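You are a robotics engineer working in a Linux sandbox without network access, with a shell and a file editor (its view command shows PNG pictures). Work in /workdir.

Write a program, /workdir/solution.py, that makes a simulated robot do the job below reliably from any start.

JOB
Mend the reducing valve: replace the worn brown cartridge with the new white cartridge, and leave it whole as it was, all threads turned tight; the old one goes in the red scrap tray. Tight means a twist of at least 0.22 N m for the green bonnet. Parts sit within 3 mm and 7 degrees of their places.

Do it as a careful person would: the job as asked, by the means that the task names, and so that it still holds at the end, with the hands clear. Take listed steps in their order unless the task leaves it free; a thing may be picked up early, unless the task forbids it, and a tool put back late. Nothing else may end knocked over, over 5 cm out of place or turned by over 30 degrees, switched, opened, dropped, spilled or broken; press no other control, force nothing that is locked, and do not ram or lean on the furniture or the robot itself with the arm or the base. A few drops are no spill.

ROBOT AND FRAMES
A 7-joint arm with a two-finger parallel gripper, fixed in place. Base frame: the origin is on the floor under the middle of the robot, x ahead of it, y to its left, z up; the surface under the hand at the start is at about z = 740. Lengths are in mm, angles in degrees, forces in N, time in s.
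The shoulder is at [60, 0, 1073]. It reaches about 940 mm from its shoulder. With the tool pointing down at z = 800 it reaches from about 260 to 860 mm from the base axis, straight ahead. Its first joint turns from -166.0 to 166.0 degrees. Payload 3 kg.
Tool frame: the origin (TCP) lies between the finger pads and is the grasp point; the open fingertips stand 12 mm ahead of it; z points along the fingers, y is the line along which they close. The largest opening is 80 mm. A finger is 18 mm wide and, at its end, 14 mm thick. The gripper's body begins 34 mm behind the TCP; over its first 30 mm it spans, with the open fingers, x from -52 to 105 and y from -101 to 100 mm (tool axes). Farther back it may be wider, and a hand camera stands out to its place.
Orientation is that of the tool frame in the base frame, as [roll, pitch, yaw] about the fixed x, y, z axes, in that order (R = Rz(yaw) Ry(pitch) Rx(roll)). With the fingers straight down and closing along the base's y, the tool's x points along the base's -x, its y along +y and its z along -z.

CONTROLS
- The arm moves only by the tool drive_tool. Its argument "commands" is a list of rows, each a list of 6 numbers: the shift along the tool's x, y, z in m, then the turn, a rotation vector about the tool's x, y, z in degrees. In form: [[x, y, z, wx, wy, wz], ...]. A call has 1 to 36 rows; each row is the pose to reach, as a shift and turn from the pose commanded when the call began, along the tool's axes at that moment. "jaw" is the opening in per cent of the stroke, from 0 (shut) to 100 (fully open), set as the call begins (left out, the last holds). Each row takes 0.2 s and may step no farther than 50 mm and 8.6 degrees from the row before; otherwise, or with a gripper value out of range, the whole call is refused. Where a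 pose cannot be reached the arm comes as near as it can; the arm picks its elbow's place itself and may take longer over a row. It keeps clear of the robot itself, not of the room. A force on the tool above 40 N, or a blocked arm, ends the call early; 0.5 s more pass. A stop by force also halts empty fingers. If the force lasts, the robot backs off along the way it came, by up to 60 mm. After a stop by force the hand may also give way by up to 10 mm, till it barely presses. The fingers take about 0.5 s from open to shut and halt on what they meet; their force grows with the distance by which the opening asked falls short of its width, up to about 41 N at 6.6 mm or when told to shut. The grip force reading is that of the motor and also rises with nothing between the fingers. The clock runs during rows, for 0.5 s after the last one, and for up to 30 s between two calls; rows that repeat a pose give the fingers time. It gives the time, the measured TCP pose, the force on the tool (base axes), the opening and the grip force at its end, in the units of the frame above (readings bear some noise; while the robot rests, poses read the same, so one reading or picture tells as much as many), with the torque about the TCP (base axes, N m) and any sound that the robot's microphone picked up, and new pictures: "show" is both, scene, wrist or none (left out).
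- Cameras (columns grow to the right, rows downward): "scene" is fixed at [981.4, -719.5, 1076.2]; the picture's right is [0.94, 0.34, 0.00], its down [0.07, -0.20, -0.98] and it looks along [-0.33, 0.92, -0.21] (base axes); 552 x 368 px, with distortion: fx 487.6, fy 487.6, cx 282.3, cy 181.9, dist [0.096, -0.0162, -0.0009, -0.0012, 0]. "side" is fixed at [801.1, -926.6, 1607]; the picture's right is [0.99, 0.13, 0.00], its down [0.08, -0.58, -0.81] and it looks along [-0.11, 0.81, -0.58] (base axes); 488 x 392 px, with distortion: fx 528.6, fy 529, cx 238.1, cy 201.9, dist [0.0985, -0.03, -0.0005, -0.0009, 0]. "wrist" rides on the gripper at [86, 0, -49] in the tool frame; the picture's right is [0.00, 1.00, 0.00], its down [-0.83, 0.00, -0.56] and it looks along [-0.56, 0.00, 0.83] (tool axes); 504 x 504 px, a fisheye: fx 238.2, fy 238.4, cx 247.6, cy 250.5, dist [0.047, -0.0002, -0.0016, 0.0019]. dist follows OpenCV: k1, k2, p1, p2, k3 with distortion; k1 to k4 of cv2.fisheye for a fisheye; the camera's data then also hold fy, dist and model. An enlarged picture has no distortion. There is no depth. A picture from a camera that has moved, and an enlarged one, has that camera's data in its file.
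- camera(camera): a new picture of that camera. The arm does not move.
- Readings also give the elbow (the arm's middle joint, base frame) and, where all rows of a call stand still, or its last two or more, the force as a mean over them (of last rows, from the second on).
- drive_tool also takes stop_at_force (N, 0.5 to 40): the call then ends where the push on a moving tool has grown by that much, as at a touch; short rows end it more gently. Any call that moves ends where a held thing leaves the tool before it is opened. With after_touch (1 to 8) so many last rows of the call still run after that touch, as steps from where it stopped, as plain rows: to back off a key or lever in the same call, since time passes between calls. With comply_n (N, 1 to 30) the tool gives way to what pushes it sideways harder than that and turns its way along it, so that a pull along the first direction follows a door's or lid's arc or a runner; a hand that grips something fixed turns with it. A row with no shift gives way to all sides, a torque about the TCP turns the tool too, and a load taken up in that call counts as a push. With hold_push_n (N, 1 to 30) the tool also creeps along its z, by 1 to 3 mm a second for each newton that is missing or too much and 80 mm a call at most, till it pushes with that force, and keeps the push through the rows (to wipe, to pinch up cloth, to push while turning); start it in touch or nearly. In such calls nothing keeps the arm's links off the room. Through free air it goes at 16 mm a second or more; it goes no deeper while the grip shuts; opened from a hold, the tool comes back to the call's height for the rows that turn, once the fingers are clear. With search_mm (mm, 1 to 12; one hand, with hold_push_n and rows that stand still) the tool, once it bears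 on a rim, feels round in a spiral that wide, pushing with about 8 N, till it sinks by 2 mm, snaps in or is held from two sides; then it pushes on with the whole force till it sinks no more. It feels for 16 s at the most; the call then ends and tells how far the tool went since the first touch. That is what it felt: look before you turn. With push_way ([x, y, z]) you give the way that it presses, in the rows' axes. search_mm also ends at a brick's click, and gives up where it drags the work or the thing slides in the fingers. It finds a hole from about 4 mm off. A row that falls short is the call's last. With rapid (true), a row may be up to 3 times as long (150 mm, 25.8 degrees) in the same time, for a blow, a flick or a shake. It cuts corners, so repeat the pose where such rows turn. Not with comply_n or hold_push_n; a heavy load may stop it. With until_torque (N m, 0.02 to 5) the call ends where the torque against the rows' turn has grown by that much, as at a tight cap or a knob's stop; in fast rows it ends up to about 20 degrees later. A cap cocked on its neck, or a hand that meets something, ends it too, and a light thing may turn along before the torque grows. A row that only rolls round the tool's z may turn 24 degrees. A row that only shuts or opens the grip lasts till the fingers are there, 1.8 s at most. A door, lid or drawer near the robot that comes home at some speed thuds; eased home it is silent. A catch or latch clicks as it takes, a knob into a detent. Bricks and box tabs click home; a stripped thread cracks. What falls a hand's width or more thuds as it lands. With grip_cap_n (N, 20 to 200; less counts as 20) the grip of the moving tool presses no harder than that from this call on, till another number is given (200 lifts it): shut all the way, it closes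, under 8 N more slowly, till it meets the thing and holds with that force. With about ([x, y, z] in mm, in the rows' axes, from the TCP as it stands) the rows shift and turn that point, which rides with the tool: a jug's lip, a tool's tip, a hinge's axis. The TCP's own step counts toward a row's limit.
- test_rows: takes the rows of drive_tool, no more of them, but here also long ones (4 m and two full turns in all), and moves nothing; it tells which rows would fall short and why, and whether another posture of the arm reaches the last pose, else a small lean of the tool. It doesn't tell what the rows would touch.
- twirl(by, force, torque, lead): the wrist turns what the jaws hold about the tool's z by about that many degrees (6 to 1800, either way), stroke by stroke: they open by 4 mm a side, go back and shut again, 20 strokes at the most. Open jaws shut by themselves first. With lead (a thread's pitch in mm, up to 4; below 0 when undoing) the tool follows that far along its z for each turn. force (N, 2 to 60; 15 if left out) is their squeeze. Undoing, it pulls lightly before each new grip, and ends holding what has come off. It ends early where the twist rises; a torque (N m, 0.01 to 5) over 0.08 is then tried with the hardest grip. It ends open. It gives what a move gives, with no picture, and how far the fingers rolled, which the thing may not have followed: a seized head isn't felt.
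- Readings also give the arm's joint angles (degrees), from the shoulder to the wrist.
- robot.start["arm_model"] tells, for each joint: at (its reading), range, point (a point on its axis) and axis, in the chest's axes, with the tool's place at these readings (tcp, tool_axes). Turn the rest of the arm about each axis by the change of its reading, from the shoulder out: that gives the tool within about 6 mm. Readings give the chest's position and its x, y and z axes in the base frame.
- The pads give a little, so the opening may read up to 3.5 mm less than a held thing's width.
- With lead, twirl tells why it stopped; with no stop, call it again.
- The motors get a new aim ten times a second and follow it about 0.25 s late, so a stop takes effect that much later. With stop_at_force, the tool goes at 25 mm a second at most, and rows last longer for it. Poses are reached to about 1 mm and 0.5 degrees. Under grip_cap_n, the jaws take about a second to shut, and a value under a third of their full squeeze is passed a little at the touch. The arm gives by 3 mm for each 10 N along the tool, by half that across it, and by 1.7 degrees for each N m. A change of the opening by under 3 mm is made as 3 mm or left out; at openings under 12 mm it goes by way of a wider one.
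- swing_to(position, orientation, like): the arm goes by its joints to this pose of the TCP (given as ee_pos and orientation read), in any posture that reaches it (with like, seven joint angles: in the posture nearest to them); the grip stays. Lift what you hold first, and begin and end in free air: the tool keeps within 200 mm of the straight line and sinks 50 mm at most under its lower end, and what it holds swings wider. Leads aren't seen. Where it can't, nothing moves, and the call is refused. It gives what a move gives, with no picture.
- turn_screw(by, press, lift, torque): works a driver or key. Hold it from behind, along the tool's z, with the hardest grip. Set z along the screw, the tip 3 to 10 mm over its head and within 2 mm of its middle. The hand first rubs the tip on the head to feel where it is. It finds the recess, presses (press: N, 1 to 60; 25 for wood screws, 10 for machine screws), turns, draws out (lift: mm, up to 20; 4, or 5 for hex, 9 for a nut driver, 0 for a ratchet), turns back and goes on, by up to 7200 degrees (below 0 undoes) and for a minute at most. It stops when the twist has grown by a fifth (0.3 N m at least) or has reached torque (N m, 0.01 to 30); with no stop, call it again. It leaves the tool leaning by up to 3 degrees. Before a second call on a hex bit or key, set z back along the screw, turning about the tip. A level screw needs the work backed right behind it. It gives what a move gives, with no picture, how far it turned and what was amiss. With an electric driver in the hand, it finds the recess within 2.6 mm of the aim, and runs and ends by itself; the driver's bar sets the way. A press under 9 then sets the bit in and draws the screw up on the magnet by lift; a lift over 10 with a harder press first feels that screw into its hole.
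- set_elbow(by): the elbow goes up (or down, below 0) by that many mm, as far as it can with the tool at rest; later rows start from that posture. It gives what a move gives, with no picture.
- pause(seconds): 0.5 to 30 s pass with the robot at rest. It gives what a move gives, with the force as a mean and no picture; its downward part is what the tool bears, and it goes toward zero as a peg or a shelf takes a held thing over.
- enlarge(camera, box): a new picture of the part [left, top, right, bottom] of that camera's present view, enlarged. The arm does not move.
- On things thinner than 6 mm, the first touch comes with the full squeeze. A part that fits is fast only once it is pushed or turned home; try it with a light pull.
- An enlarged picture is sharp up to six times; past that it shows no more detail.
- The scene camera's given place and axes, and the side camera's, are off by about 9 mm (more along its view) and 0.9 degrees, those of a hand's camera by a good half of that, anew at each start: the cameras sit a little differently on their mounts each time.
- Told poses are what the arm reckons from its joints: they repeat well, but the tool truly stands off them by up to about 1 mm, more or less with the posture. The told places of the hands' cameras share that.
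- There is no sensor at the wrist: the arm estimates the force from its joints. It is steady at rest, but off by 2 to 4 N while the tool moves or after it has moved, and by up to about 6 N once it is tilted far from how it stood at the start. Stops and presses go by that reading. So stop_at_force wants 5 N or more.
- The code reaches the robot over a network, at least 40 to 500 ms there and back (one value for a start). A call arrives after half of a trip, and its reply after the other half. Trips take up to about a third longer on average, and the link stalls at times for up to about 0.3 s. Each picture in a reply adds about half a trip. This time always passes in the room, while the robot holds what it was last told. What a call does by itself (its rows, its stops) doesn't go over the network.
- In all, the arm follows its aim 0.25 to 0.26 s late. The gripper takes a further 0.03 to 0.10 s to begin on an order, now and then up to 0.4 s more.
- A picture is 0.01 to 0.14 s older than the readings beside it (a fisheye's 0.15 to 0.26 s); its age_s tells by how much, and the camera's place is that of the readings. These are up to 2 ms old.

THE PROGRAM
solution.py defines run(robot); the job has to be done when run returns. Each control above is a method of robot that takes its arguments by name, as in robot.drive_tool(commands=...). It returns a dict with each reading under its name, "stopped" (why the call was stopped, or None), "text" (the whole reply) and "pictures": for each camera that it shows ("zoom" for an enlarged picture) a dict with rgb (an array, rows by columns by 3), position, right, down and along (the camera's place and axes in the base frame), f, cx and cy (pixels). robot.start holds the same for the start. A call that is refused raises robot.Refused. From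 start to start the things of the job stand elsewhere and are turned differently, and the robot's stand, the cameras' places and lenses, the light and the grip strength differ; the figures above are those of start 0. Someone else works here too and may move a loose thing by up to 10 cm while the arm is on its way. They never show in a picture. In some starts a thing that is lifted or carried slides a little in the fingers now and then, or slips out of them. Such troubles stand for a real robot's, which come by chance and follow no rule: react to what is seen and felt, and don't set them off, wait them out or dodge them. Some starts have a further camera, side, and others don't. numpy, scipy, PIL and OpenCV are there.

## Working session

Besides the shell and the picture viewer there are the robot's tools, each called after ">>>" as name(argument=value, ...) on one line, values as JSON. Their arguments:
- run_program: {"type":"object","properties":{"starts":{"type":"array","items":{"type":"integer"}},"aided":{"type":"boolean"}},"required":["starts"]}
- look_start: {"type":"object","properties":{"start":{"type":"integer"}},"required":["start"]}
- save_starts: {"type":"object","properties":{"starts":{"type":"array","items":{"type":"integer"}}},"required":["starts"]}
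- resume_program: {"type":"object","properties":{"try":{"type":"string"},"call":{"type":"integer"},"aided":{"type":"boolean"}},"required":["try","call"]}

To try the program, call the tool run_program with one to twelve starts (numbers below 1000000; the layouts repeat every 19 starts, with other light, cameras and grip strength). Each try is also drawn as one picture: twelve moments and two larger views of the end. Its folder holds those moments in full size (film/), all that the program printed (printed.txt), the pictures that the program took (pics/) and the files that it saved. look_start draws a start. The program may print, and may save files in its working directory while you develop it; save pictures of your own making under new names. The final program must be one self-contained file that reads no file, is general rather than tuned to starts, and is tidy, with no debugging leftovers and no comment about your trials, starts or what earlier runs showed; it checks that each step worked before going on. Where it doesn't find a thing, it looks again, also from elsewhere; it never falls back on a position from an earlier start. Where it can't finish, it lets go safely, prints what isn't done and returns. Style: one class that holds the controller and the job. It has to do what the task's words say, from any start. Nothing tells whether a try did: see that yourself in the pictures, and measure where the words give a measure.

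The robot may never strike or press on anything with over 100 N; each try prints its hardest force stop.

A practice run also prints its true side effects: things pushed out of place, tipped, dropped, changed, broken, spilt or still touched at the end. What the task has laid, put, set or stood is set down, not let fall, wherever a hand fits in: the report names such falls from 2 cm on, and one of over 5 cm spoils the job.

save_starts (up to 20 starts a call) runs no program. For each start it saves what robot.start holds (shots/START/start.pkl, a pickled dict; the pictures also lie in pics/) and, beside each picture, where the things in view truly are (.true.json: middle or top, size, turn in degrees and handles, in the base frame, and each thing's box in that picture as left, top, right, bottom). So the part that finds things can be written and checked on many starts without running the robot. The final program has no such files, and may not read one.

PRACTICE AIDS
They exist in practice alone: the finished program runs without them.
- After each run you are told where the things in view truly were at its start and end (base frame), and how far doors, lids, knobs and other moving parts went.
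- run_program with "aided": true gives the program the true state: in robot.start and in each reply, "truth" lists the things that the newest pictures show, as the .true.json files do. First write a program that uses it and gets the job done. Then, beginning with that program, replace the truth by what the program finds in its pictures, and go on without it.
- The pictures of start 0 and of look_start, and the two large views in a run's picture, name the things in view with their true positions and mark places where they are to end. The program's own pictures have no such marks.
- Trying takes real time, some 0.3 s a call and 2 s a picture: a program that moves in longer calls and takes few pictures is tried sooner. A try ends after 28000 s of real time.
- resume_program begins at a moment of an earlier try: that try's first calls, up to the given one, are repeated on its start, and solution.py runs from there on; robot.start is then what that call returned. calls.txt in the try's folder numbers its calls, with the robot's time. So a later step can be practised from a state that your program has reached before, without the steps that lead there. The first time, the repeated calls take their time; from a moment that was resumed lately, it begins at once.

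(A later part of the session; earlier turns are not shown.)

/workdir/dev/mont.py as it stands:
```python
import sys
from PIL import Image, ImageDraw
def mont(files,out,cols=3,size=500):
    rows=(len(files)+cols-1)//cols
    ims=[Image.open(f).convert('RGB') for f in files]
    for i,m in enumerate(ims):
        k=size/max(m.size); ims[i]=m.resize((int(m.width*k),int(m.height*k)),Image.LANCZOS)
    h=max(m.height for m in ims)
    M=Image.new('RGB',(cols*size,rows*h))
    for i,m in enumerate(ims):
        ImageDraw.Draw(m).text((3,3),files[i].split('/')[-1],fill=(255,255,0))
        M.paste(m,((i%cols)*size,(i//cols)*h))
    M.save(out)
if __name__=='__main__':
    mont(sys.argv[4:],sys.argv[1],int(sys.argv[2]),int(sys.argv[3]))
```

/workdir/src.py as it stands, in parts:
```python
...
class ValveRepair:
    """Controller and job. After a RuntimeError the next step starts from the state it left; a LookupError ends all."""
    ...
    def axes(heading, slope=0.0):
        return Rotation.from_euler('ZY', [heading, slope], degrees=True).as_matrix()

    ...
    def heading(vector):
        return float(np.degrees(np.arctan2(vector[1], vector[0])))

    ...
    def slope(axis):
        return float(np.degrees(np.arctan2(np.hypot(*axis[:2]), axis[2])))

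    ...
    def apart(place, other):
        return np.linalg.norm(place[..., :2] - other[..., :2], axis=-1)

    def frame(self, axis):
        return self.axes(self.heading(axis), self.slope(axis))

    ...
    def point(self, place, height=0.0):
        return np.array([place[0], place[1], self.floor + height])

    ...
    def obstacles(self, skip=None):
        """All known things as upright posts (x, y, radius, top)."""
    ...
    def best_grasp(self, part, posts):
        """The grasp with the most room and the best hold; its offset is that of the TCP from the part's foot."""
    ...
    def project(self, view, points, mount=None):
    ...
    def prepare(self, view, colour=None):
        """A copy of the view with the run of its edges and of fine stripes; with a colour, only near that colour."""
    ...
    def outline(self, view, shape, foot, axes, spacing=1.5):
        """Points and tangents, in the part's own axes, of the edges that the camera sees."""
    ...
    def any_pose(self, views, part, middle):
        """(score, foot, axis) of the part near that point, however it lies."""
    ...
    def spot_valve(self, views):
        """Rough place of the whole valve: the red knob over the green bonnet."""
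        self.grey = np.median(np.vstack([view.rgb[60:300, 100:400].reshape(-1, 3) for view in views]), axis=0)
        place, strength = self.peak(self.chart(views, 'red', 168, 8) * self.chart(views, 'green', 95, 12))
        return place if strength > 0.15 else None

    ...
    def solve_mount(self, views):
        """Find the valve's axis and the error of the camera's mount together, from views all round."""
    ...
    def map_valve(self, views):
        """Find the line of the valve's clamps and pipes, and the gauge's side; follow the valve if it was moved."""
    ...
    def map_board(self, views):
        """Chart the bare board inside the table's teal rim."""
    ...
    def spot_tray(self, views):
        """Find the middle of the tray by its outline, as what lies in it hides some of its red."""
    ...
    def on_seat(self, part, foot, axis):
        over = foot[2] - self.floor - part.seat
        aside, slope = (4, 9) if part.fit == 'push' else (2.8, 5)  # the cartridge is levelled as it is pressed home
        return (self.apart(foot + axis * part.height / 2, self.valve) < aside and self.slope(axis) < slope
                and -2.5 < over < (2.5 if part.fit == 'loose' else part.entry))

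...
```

```bash
cd /workdir && cat dev/leafev.py; cat runs/043_start139/pics/342_zoom.json; sed -n 262,330p runs/043_start139/calls.txt | awk '{printf "%s:%s:%s ", $1,$2,substr($4,1,3)}'
```

```text
import sys,pickle,json,glob,os; sys.path.insert(0,'/workdir')
import numpy as np, src, cv2
from src import *
from multiprocessing import Pool
np.set_printoptions(precision=1,suppress=True,linewidth=200)
class R:
    start=pickle.load(open('/workdir/shots/0/start.pkl','rb'))
def load(run):
    j=ValveRepair(R())
    D=pickle.load(open(sorted(glob.glob(run+'/e*.pkl'))[0],'rb'))
    for k in ('mount','grey','floor','eye','sight','valve'): setattr(j,k,D[k])
    views=[]; j.reading=dict(j.reading); j.reading['finger_gap']=0
    for f in sorted(glob.glob(run+'/pics/*_wrist.json'))[1:4]:
        p=json.load(open(f)); p['rgb']=cv2.imread(f[:-4]+'png')[...,::-1]
        views.append(j.view(p))
    return j,views,D
def one(run):
    try: j,views,D=load(run)
    except Exception as e: return run+' '+repr(e)
    j.map_board(views); t=D['T'].get('leaflet')
    if t is None: return run+' no truth'
    if not len(j.leaflet): return run+' NO LEAFLET'
    e=j.leaflet[j.leaflet[:,3]==20][[0,-1],:2]
    a=np.radians(t['yaw']); u=np.array([np.cos(a),np.sin(a)]); v=np.array([-u[1],u[0]]); c=np.array(t['centre'][:2])
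    if v@(c-[60,0])<0: v=-v
    return '%s along %s front %s'%(run,np.sort((e-c)@u),(e-c)@v)
if __name__=='__main__':
    runs=[r for p in sys.argv[1:] for r in sorted(glob.glob('runs/'+p+'*'))]
    for l in Pool(os.cpu_count()).map(one,runs): print(l)
{"position": [574.5, 477.0, 1009.9], "right": [0.5548, 0.832, 0.004], "down": [0.6886, -0.462, 0.5588], "along": [0.4668, -0.3072, -0.8293], "f": 455.3, "cx": 256.0, "cy": 296.2, "age_s": 0.197}262:556.8:dri 263:558.0:dri 264:560.3:dri 265:561.8:dri 266:563.8:dri 267:568.1:dri 268:568.2:enl 269:568.5:enl 270:569.9:dri 271:571.1:dri 272:574.0:dri 273:575.1:dri 274:578.7:dri 275:578.8:enl 276:581.8:dri 277:581.9:enl 278:584.9:dri 279:585.0:enl 280:590.5:dri 281:590.6:enl 282:592.4:dri 283:594.0:dri 284:595.0:dri 285:596.2:dri 286:598.9:dri 287:600.4:dri 288:602.4:dri 289:606.3:dri 290:606.4:enl 291:606.7:enl 292:608.1:dri 293:609.3:dri 294:617.1:dri 295:618.8:dri 296:619.8:dri 297:623.6:dri 298:623.7:enl 299:626.7:dri 300:626.8:enl 301:629.8:dri 302:629.9:enl 303:643.7:dri 304:644.7:dri 305:650.4:dri 306:651.9:dri 307:655.5:dri 308:658.5:dri 309:662.8:dri 310:666.8:dri 311:670.4:dri 312:671.5:dri 313:673.9:dri 314:675.5:dri 315:675.6:enl 316:680.8:dri 317:681.0:enl 318:683.9:dri 319:684.0:enl 320:687.0:dri 321:687.1:enl 322:693.6:dri 323:699.0:dri 324:699.1:cam 325:702.0:dri 326:702.2:cam 327:705.2:dri 328:705.4:cam 329:713.6:dri 330:713.7:enl 
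```

```bash
cd /workdir && cat > dev/off.py <<'E'
"""Offline state of an unaided run, from its pictures. load(run, valve_xy)"""
import sys,pickle,json,glob,os; sys.path.insert(0,'/workdir')
import numpy as np, src, cv2
from src import *
np.set_printoptions(precision=1,suppress=True,linewidth=200)
def pic(run,name):
    p=json.load(open(f'{run}/pics/{name}.json')); p['rgb']=cv2.imread(f'{run}/pics/{name}.png')[...,::-1]; return p
def zoom(j,run,n,centre,gap=80):
    p=pic(run,'%03d_zoom'%n); j.reading['finger_gap']=gap
    return j.prepare(j.view(p,p['f']/np.linalg.norm(centre-np.array(p['position']))))
def load(run):
    class R: start=pickle.load(open('/workdir/shots/%s/start.pkl'%run.split('start')[-1],'rb'))
    j=ValveRepair(R()); j.reading=dict(j.reading); j.reading['finger_gap']=0
    names=[os.path.basename(f)[:-5] for f in sorted(glob.glob(run+'/pics/*.json'))]
    views=[j.view(pic(run,n)) for n in [n for n in names if 'wrist' in n][1:4]]
    j.valve=j.spot_valve(views)
    zs=[zoom(j,run,int(n[:3]),j.point(j.valve,138)) for n in [n for n in names if 'zoom' in n][:4]]
    print('mount',j.solve_mount(zs),j.mount,j.valve)
    j.map_board(views); j.spot_tray(views); j.map_valve(views); j.first_views=views
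    return j
def draw(j,views,part,foot,axis,out):
    ims=[]
    for view in views:
        im=view.rgb.copy(); axes=j.frame(axis); P,_=j.outline(view,part,foot,axes)
        if len(P):
            for u in j.project(view,foot+P@axes.T)[::2]: cv2.circle(im,(int(u[0]*16),int(u[1]*16)),12,(0,255,255),-1,cv2.LINE_AA,4)
        ims.append(cv2.resize(im,(500,500)))
    cv2.imwrite(out,np.hstack(ims)[...,::-1])
E
cat > /tmp/a.py <<'E'
import sys; sys.path.insert(0,'/workdir/dev')
from off import *
run='runs/043_start139'; j=load(run)
j.stack=[j.parts[n] for n in ('new','slip','spring','cup')]
b=j.parts['bonnet']; mid=j.point(j.valve,b.seat+b.height/2+8)
vs=[zoom(j,run,n,mid) for n in (342,344,346)]
sc,foot,axis=j.any_pose(vs,b,mid); print(sc,foot,foot[2]-j.floor-b.seat,j.slope(axis),j.heading(axis),j.apart(foot+axis*49,j.valve),j.on_seat(b,foot,axis))
draw(j,vs,b,foot,axis,'/tmp/m.png')
j.stack=j.stack[:3]
c=j.parts['cup']; mid=j.point(j.valve,c.seat+c.height/2)
vs=[zoom(j,run,n,mid) for n in (318,320,322)]
sc,foot,axis=j.any_pose(vs,c,mid); print('cup',sc,foot,foot[2]-j.floor-c.seat,j.slope(axis),j.heading(axis),foot[:2]+axis[:2]*10-j.valve)
mid=j.point([696,495],12)
vs=[zoom(j,run,n,mid) for n in (376,379,381)]
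sc,foot,axis=j.any_pose(vs,c,mid); print('cup',sc,foot,j.slope(axis),j.heading(axis))
c.foot,c.axis=foot,axis
for i in range(5):
    g=j.best_grasp(c,j.obstacles(skip=c)); print(g); c.missed.append(np.array([g.yaw,g.lean]))
print(j.leaflet[j.leaflet[:,3]==20][[0,-1]])
E
python3 /tmp/a.py
```

```text
mount True [ 0.4  2.7 10.5 -0.3  0.2 -0.2] [644.4 430.8]
0.5768819258648964 [647.3 430.2 825.8] 10.79396759319593 5.182739323375891 11.679891111026468 7.233678527497402 False
cup 0.6256408256285027 [646.5 430.1 865.1] 0.09849056061057126 0.34603614492910606 116.81981407296713 [ 2.2 -0.6]
cup 0.5814658131366869 [690.7 499.7 767.5] 135.513159301558 -41.94836775747531
namespace(rating=np.float64(-73.91180733247384), room=np.float64(-11.827177145730843), offset=array([ 2.7, -2.9, -3.2]), yaw=np.float64(8.390950872158847), lean=15, width=np.float64(32.545050809828524), square=np.False_, proper=np.False_, opening=np.float64(40.545050809828524))
namespace(rating=np.float64(-74.09301818383602), room=np.float64(-15.28509471486791), offset=array([ 2.5, -2.6,  0.2]), yaw=np.float64(158.39095087215884), lean=-20, width=np.float64(33.45309283165652), square=np.False_, proper=np.False_, opening=np.float64(41.45309283165652))
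namespace(rating=np.float64(-75.9854827890172), room=np.float64(-13.517519268940873), offset=array([ 2.7, -2.9, -2.8]), yaw=np.float64(188.39095087215884), lean=-20, width=np.float64(32.545050809828524), square=np.False_, proper=np.False_, opening=np.float64(40.545050809828524))
namespace(rating=np.float64(-76.041481762637), room=np.float64(-16.800224960335548), offset=array([ 2.5, -2.6,  0.7]), yaw=np.float64(-21.609049127841153), lean=28, width=np.float64(33.45309283165652), square=np.False_, proper=np.False_, opening=np.float64(41.45309283165652))
namespace(rating=np.float64(-76.83746336114743), room=np.float64(-16.22039501260675), offset=array([ 3. , -2.3, -2.3]), yaw=np.float64(98.39095087215884), lean=28, width=np.float64(33.25477732576691), square=np.False_, proper=np.False_, opening=np.float64(41.25477732576691))
[[757.  478.5  10.   20. ]
 [371.9 820.5  10.   20. ]]
```

View /tmp/m.png

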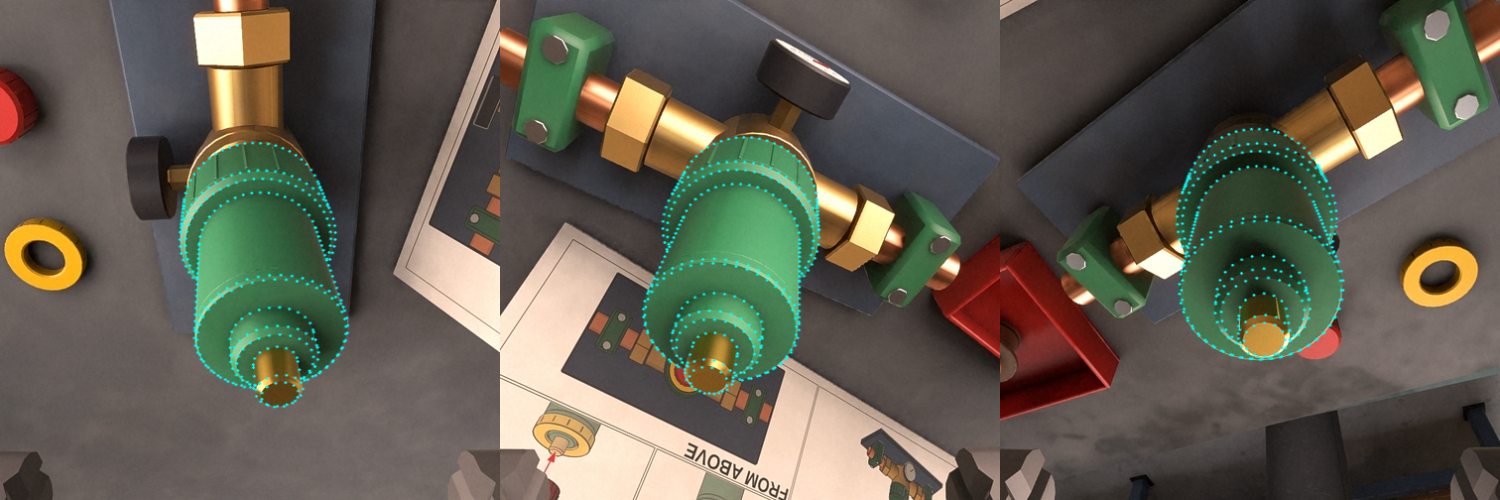

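```bash
cd /workdir && cat > dev/seatstat.py <<'E'
import glob,re,sys
import numpy as np
rows=[]
for f in sorted(glob.glob('runs/0[3-9]*/log.txt')+glob.glob('runs/1*/log.txt')):
    if len(sys.argv)>1 and f.split('/')[1]<sys.argv[1]: continue
    L=open(f).read().split('\n'); body=None; cup=None
    for i,l in enumerate(L):
        m=re.search(r'locate body \d \[(.*?)\]',l)
        if m: body=np.array(m.group(1).split(),float)
        m=re.search(r'SEAT (\w+)',l)
        if m:
            n=m.group(1)
            for k in range(i+1,min(i+40,len(L))):
                mm=re.search(r'locate body \d \[(.*?)\]',L[k])
                if mm: body=np.array(mm.group(1).split(),float)
                if re.search('!! in|DROP|PARK',L[k]): rows.append((f.split('/')[1],n,None,L[k][:70])); break
                mm=re.search(r'pose (\w+) at \[.*?\] -> \[(.*?)\] slope (\d+) head (-?\d+) score ([\d.]+)',L[k])
                if mm:
                    foot=np.array(mm.group(2).split(),float); nxt=[re.search(r'\d+ +\d+ ([A-Z_]+.*)',x) for x in L[k+1:k+8]]; nxt=[x.group(1) for x in nxt if x and not x.group(1).startswith('MEASURE')]
                    rows.append((f.split('/')[1],n,(np.linalg.norm(foot[:2]-body[:2]),foot[2]-body[2],int(mm.group(3))),nxt[0][:30] if nxt else '')); break
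for n in ('new','slip','spring','cup','bonnet','scale','knob'):
    R=[r for r in rows if r[1]==n]; ok=[r for r in R if r[2] and r[3].startswith('SECURE')]
    print(n,len(R),'ok',len(ok),'offset pct',np.percentile([r[2][0] for r in ok],[50,90,99,100]).round(1),'slope',np.percentile([r[2][2] for r in ok],[50,90,100]))
    for r in R:
        if r not in ok and 'DROP' not in r[3] and 'harness' not in r[3]: print('    ',r[0],None if r[2] is None else np.round(r[2],1),r[3])
E
python3 dev/seatstat.py 036
```

```text
new 75 ok 71 offset pct [0.9 1.1 1.4 1.4] slope [1. 4. 8.]
     036_start84 [ 1.4 57.5  5. ] PICK new
     036_start84 [ 0.5 65.5  6. ] SURVEY
     038_start92 [ 0.8 74.3  1. ] PICK new
     039_start97 None 196  440 !! in seat RuntimeError the new cartridge slipped
slip 71 ok 71 offset pct [0.6 0.9 1.4 1.4] slope [0. 1. 3.]
spring 75 ok 70 offset pct [0.9 1.5 1.9 2. ] slope [1. 2. 4.]
     038_start94 None 218  445 !! in seat RuntimeError the spring slipped
     038_start94 [ 4.2 91.1 13. ] SURVEY
     039_start96 None 232  526 !! in seat RuntimeError the spring slipped
     040_start109 None 263  633 !! in seat RuntimeError the spring slipped
     040_start117 None 245  521 !! in seat RuntimeError the spring slipped
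cup 74 ok 70 offset pct [1.4 2.3 2.6 2.6] slope [0. 0. 4.]
     036_start80 None 240  467 !! in seat RuntimeError the spring cup slipped
     036_start82 [  2.8 117.3   4. ] PICK cup
     036_start82 None 336  684 PARK
     036_start82 [  1.5 117.4   4. ] PICK cup
bonnet 70 ok 69 offset pct [0.5 0.8 1.6 2.2] slope [0. 0. 0.]
     042_start128 None 408  918 !! in seat RuntimeError the bonnet slipped
scale 69 ok 69 offset pct [0.6 1.1 1.5 1.6] slope [1. 1. 1.]
knob 70 ok 69 offset pct [0.6 1.  1.6 1.8] slope [0. 1. 1.]
     036_start80 None 367  716 !! in seat RuntimeError the setting knob slipped
```

```bash
cd /workdir && cat > solution.py <<'E'
def run(robot):
    print(robot.start['text'][:300])
    o = robot.drive_tool(commands=[[0,0,0,0,0,0]], show='wrist')
    for t in o.get('truth',[]): print(t)
E
```

```text
(no output)
```

>>> resume_program(try="043_start139", call=297, aided=true)

```text
start 139: the program ran to its end; ended at 625 s after 1 calls; force stops 1, the hardest at 40 N; side effects: none; picture: runs/049_start139/film.png
truly, at the start (base frame, mm): reducing valve body middle [644.0, 431.0, 788.0], turned -31.0 degrees; white cartridge middle [742.0, 253.0, 775.0], turned 8.0 degrees; yellow scale ring middle [644.0, 431.0, 898.0], turned -31.0 degrees; green bonnet middle [644.0, 431.0, 864.0], turned -31.0 degrees; red setting knob middle [644.0, 431.0, 913.0], turned -31.0 degrees; red scrap tray top [447.0, 537.0, 753.0], turned -42.0 degrees; red scrap tray middle [447.0, 537.0, 764.0], turned -42.0 degrees
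truly, at the end (base frame, mm): reducing valve body middle [644.0, 431.0, 788.0], turned -31.0 degrees; white cartridge middle [645.0, 432.0, 829.0], turned 24.0 degrees; yellow scale ring middle [626.0, 288.0, 753.0], turned -10.0 degrees; green bonnet middle [651.0, 431.0, 874.0], turned -117.0 degrees; red setting knob middle [551.0, 338.0, 759.0], turned -78.0 degrees; worn brown cartridge middle [447.0, 538.0, 779.0], turned -10.0 degrees; red scrap tray top [447.0, 537.0, 753.0], turned -42.0 degrees; grey kitting board middle [710.0, 425.0, 744.0], turned -42.0 degrees; leaflet middle [670.0, 677.0, 882.0], turned -42.0 degrees; red scrap tray middle [447.0, 537.0, 764.0], turned -42.0 degrees
time: 623.6
ee_pos: [645.4, 430.2, 961.3]
orientation: [179.7, -0.3, 146.3]
force: [0.8, 0.5, -0.1]
moment: [0.02, 0.23, 0.06]
finger_gap: 79.6
finger_force: 0.1
joint angles: [31.5, 38.0, 6.3, 79.5, -4.0, 62.5, 72.0]
elbow: [276.1, 143.0, 1271.1]
joints allow a turn about the tool's z of: [50.0, -3
{'name': 'reducing valve body', 'centre': [644.0, 431.0, 788.0], 'size': [240.0, 120.0, 78.0], 'yaw': -31.0, 'tilt': 0, 'foot_top_z': [749.0, 827.0]}
{'name': 'white cartridge', 'centre': [645.0, 432.0, 829.0], 'size': [45.0, 45.0, 52.0], 'yaw': 24.0, 'tilt': 0, 'foot_top_z': [803.0, 855.0]}
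{'name': 'yellow scale ring', 'centre': [626.0, 288.0, 753.0], 'size': [47.0, 47.0, 9.0], 'yaw': -10.0, 'tilt': 0, 'foot_top_z': [749.0, 758.0]}
{'name': 'green bonnet', 'centre': [651.0, 431.0, 874.0], 'size': [58.0, 58.0, 98.0], 'yaw': -117.0, 'tilt': 5, 'foot_top_z': [821.0, 927.0]}
{'name': 'red setting knob', 'centre': [551.0, 338.0, 759.0], 'size': [34.0, 34.0, 20.0], 'yaw': -78.0, 'tilt': 0, 'foot_top_z': [749.0, 769.0]}
{'name': 'worn brown cartridge', 'centre': [447.0, 538.0, 779.0], 'size': [45.0, 45.0, 52.0], 'yaw': -10.0, 'tilt': 0, 'foot_top_z': [753.0, 805.0]}
{'name': 'red scrap tray', 'top': [447.0, 537.0, 753.0], 'size': [120.0, 100.0], 'yaw': -42.0}
{'name': 'grey kitting board', 'centre': [710.0, 425.0, 744.0], 'size': [860.0, 530.0, 9.0], 'yaw': -42.0, 'tilt': 0, 'foot_top_z': [740.0, 749.0]}
{'name': 'leaflet', 'centre': [670.0, 677.0, 882.0], 'size': [420.0, 193.0, 265.0], 'yaw': -42.0, 'tilt': 0, 'foot_top_z': [749.0, 1014.0]}
{'name': 'red scrap tray', 'centre': [447.0, 537.0, 764.0], 'size': [130.0, 110.0, 30.0], 'yaw': -42.0, 'tilt': 0, 'foot_top_z': [749.0, 779.0]}
```

```bash
cd /workdir && cat > solution.py <<'E'
def run(robot):
    print(robot.start['text'][:300])
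    def st(tag,**k):
        o = robot.drive_tool(commands=[[0,0,0,0,0,0]], show='wrist',**k)
        print(tag,o['ee_pos'],o['force'],o['finger_gap'],[(t['name'],t['centre'],t['tilt'],t['foot_top_z']) for t in o.get('truth',[]) if any(w in t['name'] for w in('bonnet','cup','spring'))])
    st('now')
    robot.enlarge(camera='wrist',box=[150,60,350,260])
    for gap in (47,50,55,61): st(gap,jaw=gap/.8)
E
```

```text
(no output)
```

>>> resume_program(try="043_start139", call=295, aided=true)

```text
start 139: the program ran to its end; ended at 624 s after 6 calls; force stops 1, the hardest at 40 N; side effects: none; picture: runs/050_start139/film.png
truly, at the start (base frame, mm): reducing valve body middle [644.0, 431.0, 788.0], turned -31.0 degrees; white cartridge middle [742.0, 253.0, 775.0], turned 8.0 degrees; yellow scale ring middle [644.0, 431.0, 898.0], turned -31.0 degrees; green bonnet middle [644.0, 431.0, 864.0], turned -31.0 degrees; red setting knob middle [644.0, 431.0, 913.0], turned -31.0 degrees; red scrap tray top [447.0, 537.0, 753.0], turned -42.0 degrees; red scrap tray middle [447.0, 537.0, 764.0], turned -42.0 degrees
truly, at the end (base frame, mm): reducing valve body middle [644.0, 431.0, 788.0], turned -31.0 degrees; white cartridge middle [645.0, 432.0, 829.0], turned 24.0 degrees; yellow scale ring middle [626.0, 288.0, 753.0], turned -10.0 degrees; green bonnet middle [644.0, 431.0, 872.0], turned -110.0 degrees; red setting knob middle [551.0, 338.0, 759.0], turned -78.0 degrees; worn brown cartridge middle [447.0, 538.0, 779.0], turned -10.0 degrees; red scrap tray top [447.0, 537.0, 753.0], turned -42.0 degrees; grey kitting board middle [710.0, 425.0, 744.0], turned -42.0 degrees; leaflet middle [670.0, 677.0, 882.0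], turned -42.0 degrees; red scrap tray middle [447.0, 537.0, 764.0], turned -42.0 degrees
time: 618.8
ee_pos: [645.0, 429.9, 905.6]
orientation: [-180.0, 0.2, -98.9]
force: [0.3, -1.8, -0.2]
moment: [0.27, 0.03, 0.21]
finger_gap: 42.6
finger_force: 41.4
joint angles: [19.0, 44.1, 23.0, 81.3, -18.5, 58.2, -35.2]
elbow: [309.1, 120.0, 1247.1]
joints allow a turn about the tool's z of: [170
now [645.0, 429.9, 905.7] [0.3, -1.8, -0.2] 42.6 [('green bonnet', [645.0, 431.0, 881.0], 1, [831.0, 930.0])]
47 [645.0, 430.0, 905.8] [0.3, -1.8, 0.6] 46.5 [('green bonnet', [644.0, 431.0, 872.0], 0, [823.0, 921.0])]
50 [645.0, 429.9, 905.8] [0.3, -1.8, 0.5] 49.6 [('green bonnet', [644.0, 431.0, 872.0], 0, [823.0, 921.0])]
55 [645.1, 429.9, 905.9] [0.3, -1.8, 0.5] 54.5 [('green bonnet', [644.0, 431.0, 872.0], 0, [823.0, 921.0])]
61 [645.1, 429.9, 905.8] [0.3, -1.8, 0.5] 60.6 [('green bonnet', [644.0, 431.0, 872.0], 0, [823.0, 921.0])]
```

```bash
cd /workdir && cat > solution.py <<'E'
def run(robot):
    def st(tag,rows=[[0,0,0,0,0,0]],**k):
        o = robot.drive_tool(commands=rows, show='wrist',**k)
        print(tag,o['ee_pos'],o['force'],o['finger_gap'],o['stopped'],[(t['name'],t['centre'],t['tilt'],t['foot_top_z']) for t in o.get('truth',[]) if any(w in t['name'] for w in('bonnet','cup','spring'))])
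    st('open',jaw=60.6/.8)
    st('wait')
    robot.enlarge(camera='wrist',box=[150,130,350,330])
    for gap in (50,46,60): st(gap,jaw=gap/.8)
E
```

```text
(no output)
```

>>> resume_program(try="043_start139", call=295, aided=true)

```text
start 139: the program ran to its end; ended at 624 s after 6 calls; force stops 0; side effects: none; picture: runs/051_start139/film.png
truly, at the start (base frame, mm): reducing valve body middle [644.0, 431.0, 788.0], turned -31.0 degrees; white cartridge middle [742.0, 253.0, 775.0], turned 8.0 degrees; yellow scale ring middle [644.0, 431.0, 898.0], turned -31.0 degrees; green bonnet middle [644.0, 431.0, 864.0], turned -31.0 degrees; red setting knob middle [644.0, 431.0, 913.0], turned -31.0 degrees; red scrap tray top [447.0, 537.0, 753.0], turned -42.0 degrees; red scrap tray middle [447.0, 537.0, 764.0], turned -42.0 degrees
truly, at the end (base frame, mm): reducing valve body middle [644.0, 431.0, 788.0], turned -31.0 degrees; yellow scale ring middle [626.0, 288.0, 753.0], turned -10.0 degrees; green bonnet middle [644.0, 431.0, 872.0], turned -107.0 degrees; red setting knob middle [551.0, 338.0, 759.0], turned -78.0 degrees; worn brown cartridge middle [447.0, 538.0, 779.0], turned -10.0 degrees; red scrap tray top [447.0, 537.0, 753.0], turned -42.0 degrees; grey kitting board middle [710.0, 425.0, 744.0], turned -42.0 degrees; leaflet middle [670.0, 677.0, 882.0], turned -42.0 degrees; red scrap tray middle [447.0, 537.0, 764.0], turned -42.0 degrees
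open [645.0, 429.9, 905.7] [0.3, -1.8, 0.6] 60.6 None [('green bonnet', [651.0, 431.0, 874.0], 5, [821.0, 927.0])]
wait [645.0, 429.9, 905.6] [0.3, -1.8, 0.5] 60.6 None [('green bonnet', [651.0, 431.0, 874.0], 5, [821.0, 927.0])]
50 [645.0, 429.9, 905.6] [0.4, -1.7, 0.4] 49.6 None [('green bonnet', [644.0, 431.0, 872.0], 0, [823.0, 921.0])]
46 [644.8, 430.0, 905.6] [-0.1, -1.7, 0.4] 45.8 None [('green bonnet', [644.0, 431.0, 872.0], 0, [823.0, 921.0])]
60 [644.9, 429.9, 905.7] [0.4, -1.7, 0.5] 59.7 None [('green bonnet', [644.0, 431.0, 872.0], 0, [823.0, 921.0])]
```

```bash
cd /workdir/runs/043_start137/pics && ls | grep png | tr '\n' ' ' | sed 's/.png//g'
```

```text
000_scene 000_side 000_wrist 003_wrist 006_wrist 009_wrist 012_zoom 014_zoom 017_zoom 019_zoom 028_zoom 031_zoom 033_zoom 036_zoom 054_zoom 057_zoom 076_zoom 079_zoom 132_zoom 134_zoom 149_zoom 151_zoom 166_zoom 168_zoom 184_zoom 186_zoom 195_wrist 202_zoom 205_wrist 208_zoom 219_zoom 220_zoom 225_zoom 228_zoom 230_zoom 243_zoom 253_zoom 254_zoom 260_zoom 262_zoom 264_zoom 268_zoom 277_zoom 278_zoom 285_zoom 287_zoom 289_zoom 292_zoom 301_zoom 302_zoom 306_zoom 311_zoom 315_zoom 321_zoom 323_zoom 325_zoom 327_zoom 337_zoom 338_zoom 344_zoom 346_zoom 348_zoom 395_zoom 397_zoom 399_zoom 402_zoom 412_zoom 413_zoom 419_zoom 421_zoom 423_zoom 427_zoom 438_zoom 440_zoom 442_zoom 445_wrist 448_wrist 450_wrist 452_zoom 454_zoom 456_zoom 459_zoom 469_wrist 471_wrist 473_wrist 475_zoom 477_zoom 479_zoom 482_zoom 492_wrist 494_wrist 496_wrist 498_zoom 500_zoom 502_zoom 504_zoom 514_wrist 516_wrist 518_wrist 520_zoom 522_zoom 524_zoom 527_zoom 538_wrist 540_wrist 542_wrist 544_zoom 546_zoom 548_zoom 550_zoom 560_wrist 562_wrist 564_wrist 566_zoom 568_zoom 570_zoom 572_zoom 582_wrist 584_wrist 586_wrist 588_zoom 590_zoom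 592_zoom 595_zoom 604_wrist 606_wrist 609_wrist 611_zoom 613_zoom 615_zoom 618_zoom 631_zoom 634_zoom 636_zoom 639_zoom 651_zoom 653_zoom 655_zoom 658_zoom 669_wrist 671_wrist 673_wrist 676_zoom 678_zoom 680_zoom 683_zoom 693_wrist 696_wrist 698_wrist 701_zoom 703_zoom 705_zoom 708_zoom 720_zoom 722_zoom 724_zoom 727_zoom 736_zoom 737_zoom 742_zoom 747_zoom 753_zoom 755_zoom 757_zoom 
```

View /workdir/runs/043_start137/film.png

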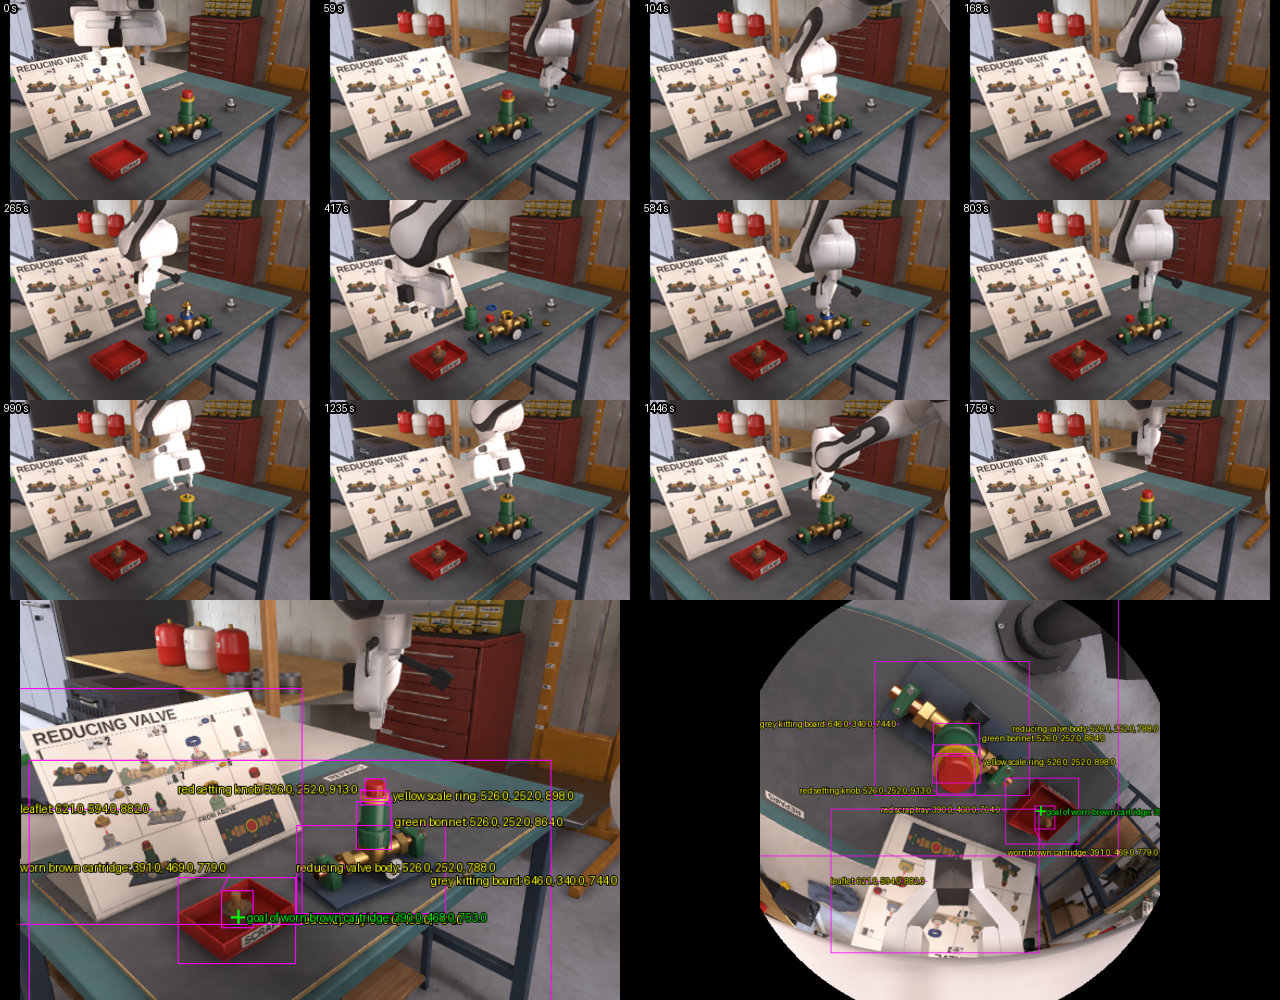

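```bash
cd /workdir/runs/043_start137/pics && python3 ../../../dev/mont.py /tmp/m.png 5 270 438_zoom.png 448_wrist.png 452_zoom.png 454_zoom.png 456_zoom.png 477_zoom.png 500_zoom.png 522_zoom.png 546_zoom.png 568_zoom.png 590_zoom.png 613_zoom.png 631_zoom.png 634_zoom.png 636_zoom.png 653_zoom.png 678_zoom.png 703_zoom.png 722_zoom.png 737_zoom.png
```

```text
(no output)
```

View /tmp/m.png

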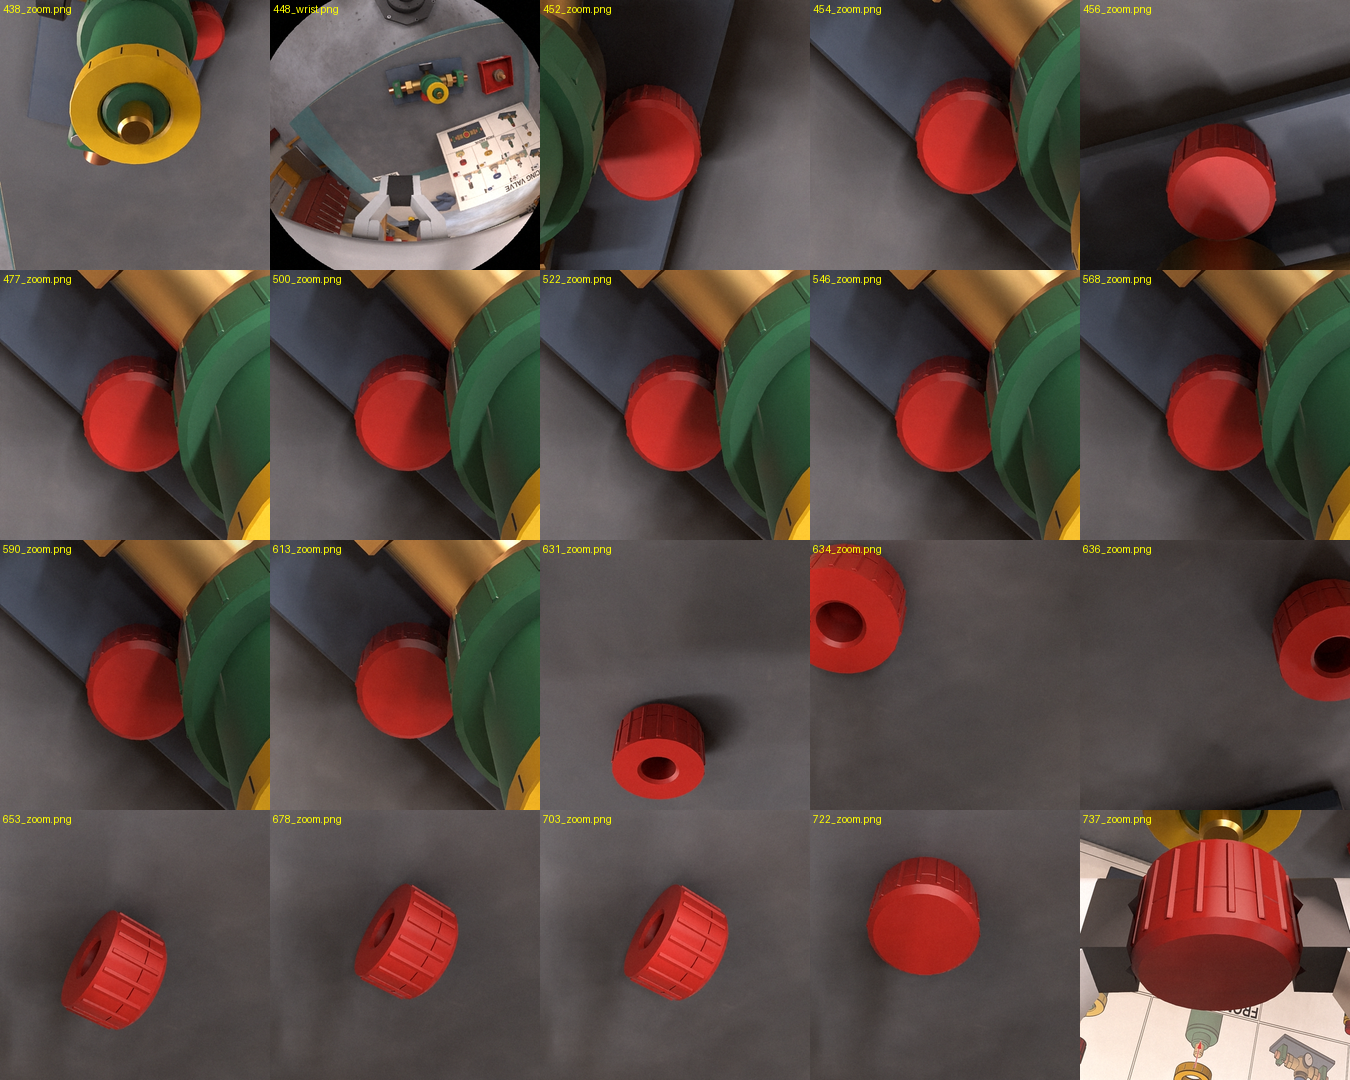

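```bash
cd /workdir && for f in runs/03[2-9]*/log.txt runs/04*/log.txt; do grep -B3 "in pick RuntimeError the fingers missed" $f | grep -v "^--" | grep -E "take|drive|grip" | cut -c1-215 | sed "s|^|${f:5:13} |"; done | head -90
```

```text
032_start60/l 180  444  take spring [729.5 221.  762. ] rating -29.4 room 2.7 yaw 4 lean 15 w 40.5 open 48 sq 0 pr 0
032_start60/l 184  456    drive {'stop_at_force': 7.0} 12 [729.7, 221.2, 776.0] [179.9, 14.1, -175.8] F [2.0, 0.8, 1.7] M [0.05, 0.19, -0.12] gap 48.6 0.0 in row 6: the force on the tool changed by as much as was asked; th []
032_start60/l 194  495  take spring [729.4 221.2 762.2] rating -35.9 room 2.5 yaw 4 lean 15 w 40.6 open 49 sq 0 pr 0
032_start60/l 199  508    drive {'stop_at_force': 7.0} 12 [729.7, 220.7, 776.8] [180.0, 14.4, -176.1] F [1.0, 0.4, 0.6] M [0.11, -0.01, -0.12] gap 48.6 0.0 in row 5: the force on the tool changed by as much as was asked; th []
032_start60/l 353  884  take spring [738.7 174.1 778.1] rating -23.1 room 5.9 yaw 178 lean -20 w 33.1 open 43 sq 0 pr 0
032_start60/l 358  900    drive {'stop_at_force': 7.0} 15 [738.8, 174.0, 782.8] [179.9, -19.5, -1.9] F [-1.2, 0.8, 0.2] M [0.09, -0.25, -0.04] gap 42.9 0.1 in row 15: the force on the tool changed by as much as was asked; t []
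032_start60/l 442 1175  take spring [738.8 173.9 777.8] rating -29.4 room 5.7 yaw 178 lean -20 w 33.1 open 42 sq 0 pr 0
032_start60/l 447 1191    drive {'stop_at_force': 7.0} 15 [738.0, 174.0, 782.9] [179.9, -19.5, -2.1] F [-1.2, 1.2, -0.5] M [0.04, -0.34, -0.12] gap 42.2 0.2 in row 14: the force on the tool changed by as much as was asked; t []
032_start60/l 488 1321  take spring [738.3 173.7 777.3] rating -35.9 room 5.1 yaw 179 lean -20 w 33.1 open 41 sq 0 pr 0
032_start60/l 492 1329    drive {'stop_at_force': 7.0} 18 [738.3, 174.1, 783.4] [179.8, -20.0, -1.0] F [-2.6, 0.4, 1.9] M [0.15, -0.16, -0.08] gap 41.0 0.0 in row 17: the force on the tool changed by as much as was asked; t []
032_start60/l 576 1594  take spring [737.9 163.6 766.2] rating -42.3 room -6.3 yaw 91 lean 28 w 23.4 open 31 sq 1 pr 1
032_start60/l 581 1609    drive {'stop_at_force': 7.0} 22 [738.3, 163.5, 784.2] [179.7, 27.8, -89.5] F [-0.5, 1.8, 1.2] M [-0.14, -0.13, -0.06] gap 31.9 0.2 in row 13: the force on the tool changed by as much as was asked; t []
032_start60/l 665 1869  take spring [738.1 174.  776.5] rating -42.9 room 4.3 yaw 180 lean -20 w 33.1 open 41 sq 0 pr 0
032_start60/l 669 1877    drive {'stop_at_force': 7.0} 18 [738.2, 173.4, 783.4] [179.7, -19.9, 0.1] F [-0.2, 0.9, 0.1] M [0.16, -0.22, 0.0] gap 40.7 0.1 in row 16: the force on the tool changed by as much as was asked; t []
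032_start63/l 139  333  take spring [527.2 402.5 778.8] rating -36.0 room 3.4 yaw -2 lean 0 w 21.3 open 30 sq 1 pr 0
032_start63/l 144  343  grip spring False 0.0 22.4 F [-3.9, 1.7, 13.0] off [0.7 1.5 5.3] q [33.6, 37.7, 7.1, 110.7, -8.2, 31.8, 48.7]
032_start68/l 187  472  take spring [786.7 282.2 790.3] rating -3.9 room 2.3 yaw 87 lean 0 w 23.4 open 31 sq 1 pr 0
032_start68/l 192  484  grip spring False 27.5 29.2 F [-1.2, 0.4, 2.9] off [ 0.1 -0.2  0.4] q [15.8, 65.9, 9.7, 56.1, -10.6, 58.8, -61.4]
032_start68/l 258  685  take spring [787.  282.2 790.4] rating -10.0 room 2.2 yaw 84 lean 0 w 23.4 open 31 sq 1 pr 0
032_start68/l 262  696  grip spring False 27.5 29.2 F [0.3, -0.8, 3.6] off [-0.1 -0.7  0.2] q [13.6, 66.6, 13.6, 55.5, -14.5, 59.5, -57.7]
033_start60/l 153  357  take spring [758.6 144.3 764.6] rating -5.4 room 3.3 yaw -75 lean -50 w 23.8 open 32 sq 1 pr 0
033_start60/l 158  373    drive {'stop_at_force': 7.0} 19 [759.1, 144.5, 768.1] [179.8, -49.5, 104.4] F [-0.6, 1.0, 0.4] M [-0.17, -0.32, -0.2] gap 31.9 0.1 in row 19: the force on the tool changed by as much as was asked; t []
033_start69/l 276  680  take spring [595.6 249.2 766.8] rating -9.2 room 2.9 yaw 138 lean -35 w 23.4 open 31 sq 1 pr 0
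033_start69/l 280  691    drive {'stop_at_force': 7.0} 28 [595.9, 249.9, 773.8] [-179.9, -35.1, -41.7] F [1.1, 1.5, -0.9] M [-0.1, 0.1, -0.08] gap 31.1 0.1 in row 25: the force on the tool changed by as much as was asked; t []
033_start69/l 290  725  take spring [594.3 250.1 767.7] rating -14.9 room 3.9 yaw 138 lean -35 w 23.4 open 31 sq 1 pr 1
033_start69/l 294  736    drive {'stop_at_force': 7.0} 25 [594.0, 250.8, 772.3] [180.0, -35.1, -42.4] F [1.5, -0.1, -0.1] M [0.31, -0.07, 0.17] gap 31.5 0.0 in row 24: the force on the tool changed by as much as was asked; t []
044_start130/ 222  490  take slip [824.6  37.4 763.2] rating 11.7 room 12.0 yaw 78 lean 0 w 43.8 open 64 sq 1 pr 1
044_start130/ 227  497    drive {'stop_at_force': 7.0} 6 [826.5, 37.5, 790.5] [-178.7, 1.4, -101.9] F [0.5, -2.4, 0.6] M [0.31, 0.16, 0.14] gap 64.0 0.0 in row 1: the force on the tool changed by as much as was asked; th []
```

```bash
cd /workdir && grep -n -A14 "222  490  take slip" runs/044_start130/log.txt | cut -c1-230; grep -h "drive" runs/04[0-4]*/log.txt | sed -E 's/.*(gap [0-9.]+ [0-9.]+) //; s/row [0-9]+//' | cut -c1-60 | sort | uniq -c; for f in runs/03[89]*/log.txt runs/04[0-4]*/log.txt; do grep -B2 -E "drive.*(limit|above|40)\b.*\[" $f | grep -v "as much as was asked" | grep -E "drive.*(limit|too|passed|exceed|over)" | cut -c1-250 | sed "s|^|${f:5:13} |"; done | head -30
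```

```text
120:222  490  take slip [824.6  37.4 763.2] rating 11.7 room 12.0 yaw 78 lean 0 w 43.8 open 64 sq 1 pr 1
121-227  497    drive {'stop_at_force': 7.0} 6 [826.5, 37.5, 790.5] [-178.7, 1.4, -101.9] F [0.5, -2.4, 0.6] M [0.31, 0.16, 0.14] gap 64.0 0.0 in row 1: the force on the tool changed by as much as was asked; th []
122-229  499 !! in pick RuntimeError the fingers missed the slip ring
123-229  499 TAKE_STOCK
124-229  499 SURVEY
125-236  515  sightings bonnet [857.5 100.  790.6] [767.5 127.5 845.6] [925.   85.  790.6] [797.5  65.  790.6] true [859.  91. 749.] tilt 0
126-236  515 FIND slip
127-236  515 EXAMINE slip [824.6  37.4 754.7]
128-244  533  pose slip at [824.6  37.4 754.7] -> [824.6  37.4 749.6] slope 1 head -96 score 0.65 true [825.  37. 749.] tilt 0 ERR [-0.4  0.4  0.3] cpu 0.3
129-244  533 FIND bonnet
130-244  533 EXAMINE bonnet [857.5 100.  790.6]
131-250  542  pose bonnet at [857.5 100.  790.6] -> [859.2  91.8 749.9] slope 0 head -169 score 0.55 true [859.  91. 749.] tilt 0 ERR [0.1 0.8 0.9] cpu 0.5
132-250  542 PICK slip
133-253  552  locate slip 1 [825.1  36.8 749.7] shift [ 0.5 -0.6  0. ] score 0.67 true [825.  37. 749.] tilt 0 ERR [ 0.1 -0.2  0.7]
134-253  552  take slip [825.1  36.8 766. ] rating 6.5 room 12.0 yaw 48 lean 28 w 43.8 open 64 sq 1 pr 1
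     35  ['heard: pop']
      3  ['heard: snap']
      1  ['heard: thud, thud']
    238  []
    587 in : the force on the tool changed by as much as was asked; 
      1 in : the force on the tool passed its limit at 40 N (the rea
      1 in : the force on the tool passed its limit at 82 N (the rea
     16 in : the held thing left the tool; the commanded pose is now
     38 in : the torque grew by the amount asked; the commanded pose
038_start88/l 149  321    drive {} 16 [443.3, 440.0, 938.7] [-180.0, 0.2, -46.0] F [0.1, 0.5, -0.3] M [-0.1, -0.03, 0.07] gap 0.0 23.2 in row 16: the held thing left the tool; the commanded pose is now  ['heard: thud']
038_start88/l 386  812    drive {'stop_at_force': 25} 19 [703.3, 195.5, 915.9] [179.9, 0.1, -118.0] F [-0.1, 1.4, 0.6] M [-0.16, -0.34, 0.15] gap 33.0 30.5 in row 15: the force on the tool passed its limit at 58 N (the read ['heard: snap']
038_start93/l 275  675    drive {'jaw': 0.0} 1 [824.1, 11.1, 823.2] [180.0, 0.0, -134.0] F [1.1, -2.2, -0.3] M [0.14, 0.08, -0.03] gap 42.6 31.6 in row 1: the force on the tool passed its limit at 40 N (the readi []
039_start102/ 195  441    drive {'stop_at_force': 28} 22 [713.9, 198.1, 842.2] [-180.0, 0.2, -118.0] F [1.1, 0.1, 0.3] M [-0.16, 0.07, -0.05] gap 35.0 0.4 in row 21: the force on the tool passed its limit at 40 N (the read []
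039_start97/l 194  437    drive {} 19 [824.1, -75.0, 893.4] [-180.0, 0.0, -140.8] F [1.3, -1.2, -0.4] M [0.27, 0.05, 0.19] gap 0.0 30.0 in row 7: the held thing left the tool; the commanded pose is now t []
040_start113/ 153  345    drive {} 18 [627.2, 452.5, 807.1] [-177.6, 0.2, -51.4] F [-0.8, 0.1, 2.4] M [-0.14, -0.25, -0.02] gap 44.0 40.7 in row 18: the force on the tool passed its limit at 40 N (the read []
041_start122/ 204  455    drive {'jaw': np.float64(79.71423783790567)} 4 [828.1, -11.5, 797.0] [177.6, 1.3, 164.8] F [-1.6, 1.2, 0.5] M [-0.26, -0.13, 0.24] gap 64.0 0.0 in row 4: the force on the tool passed its limit at 82 N (the readi []
```

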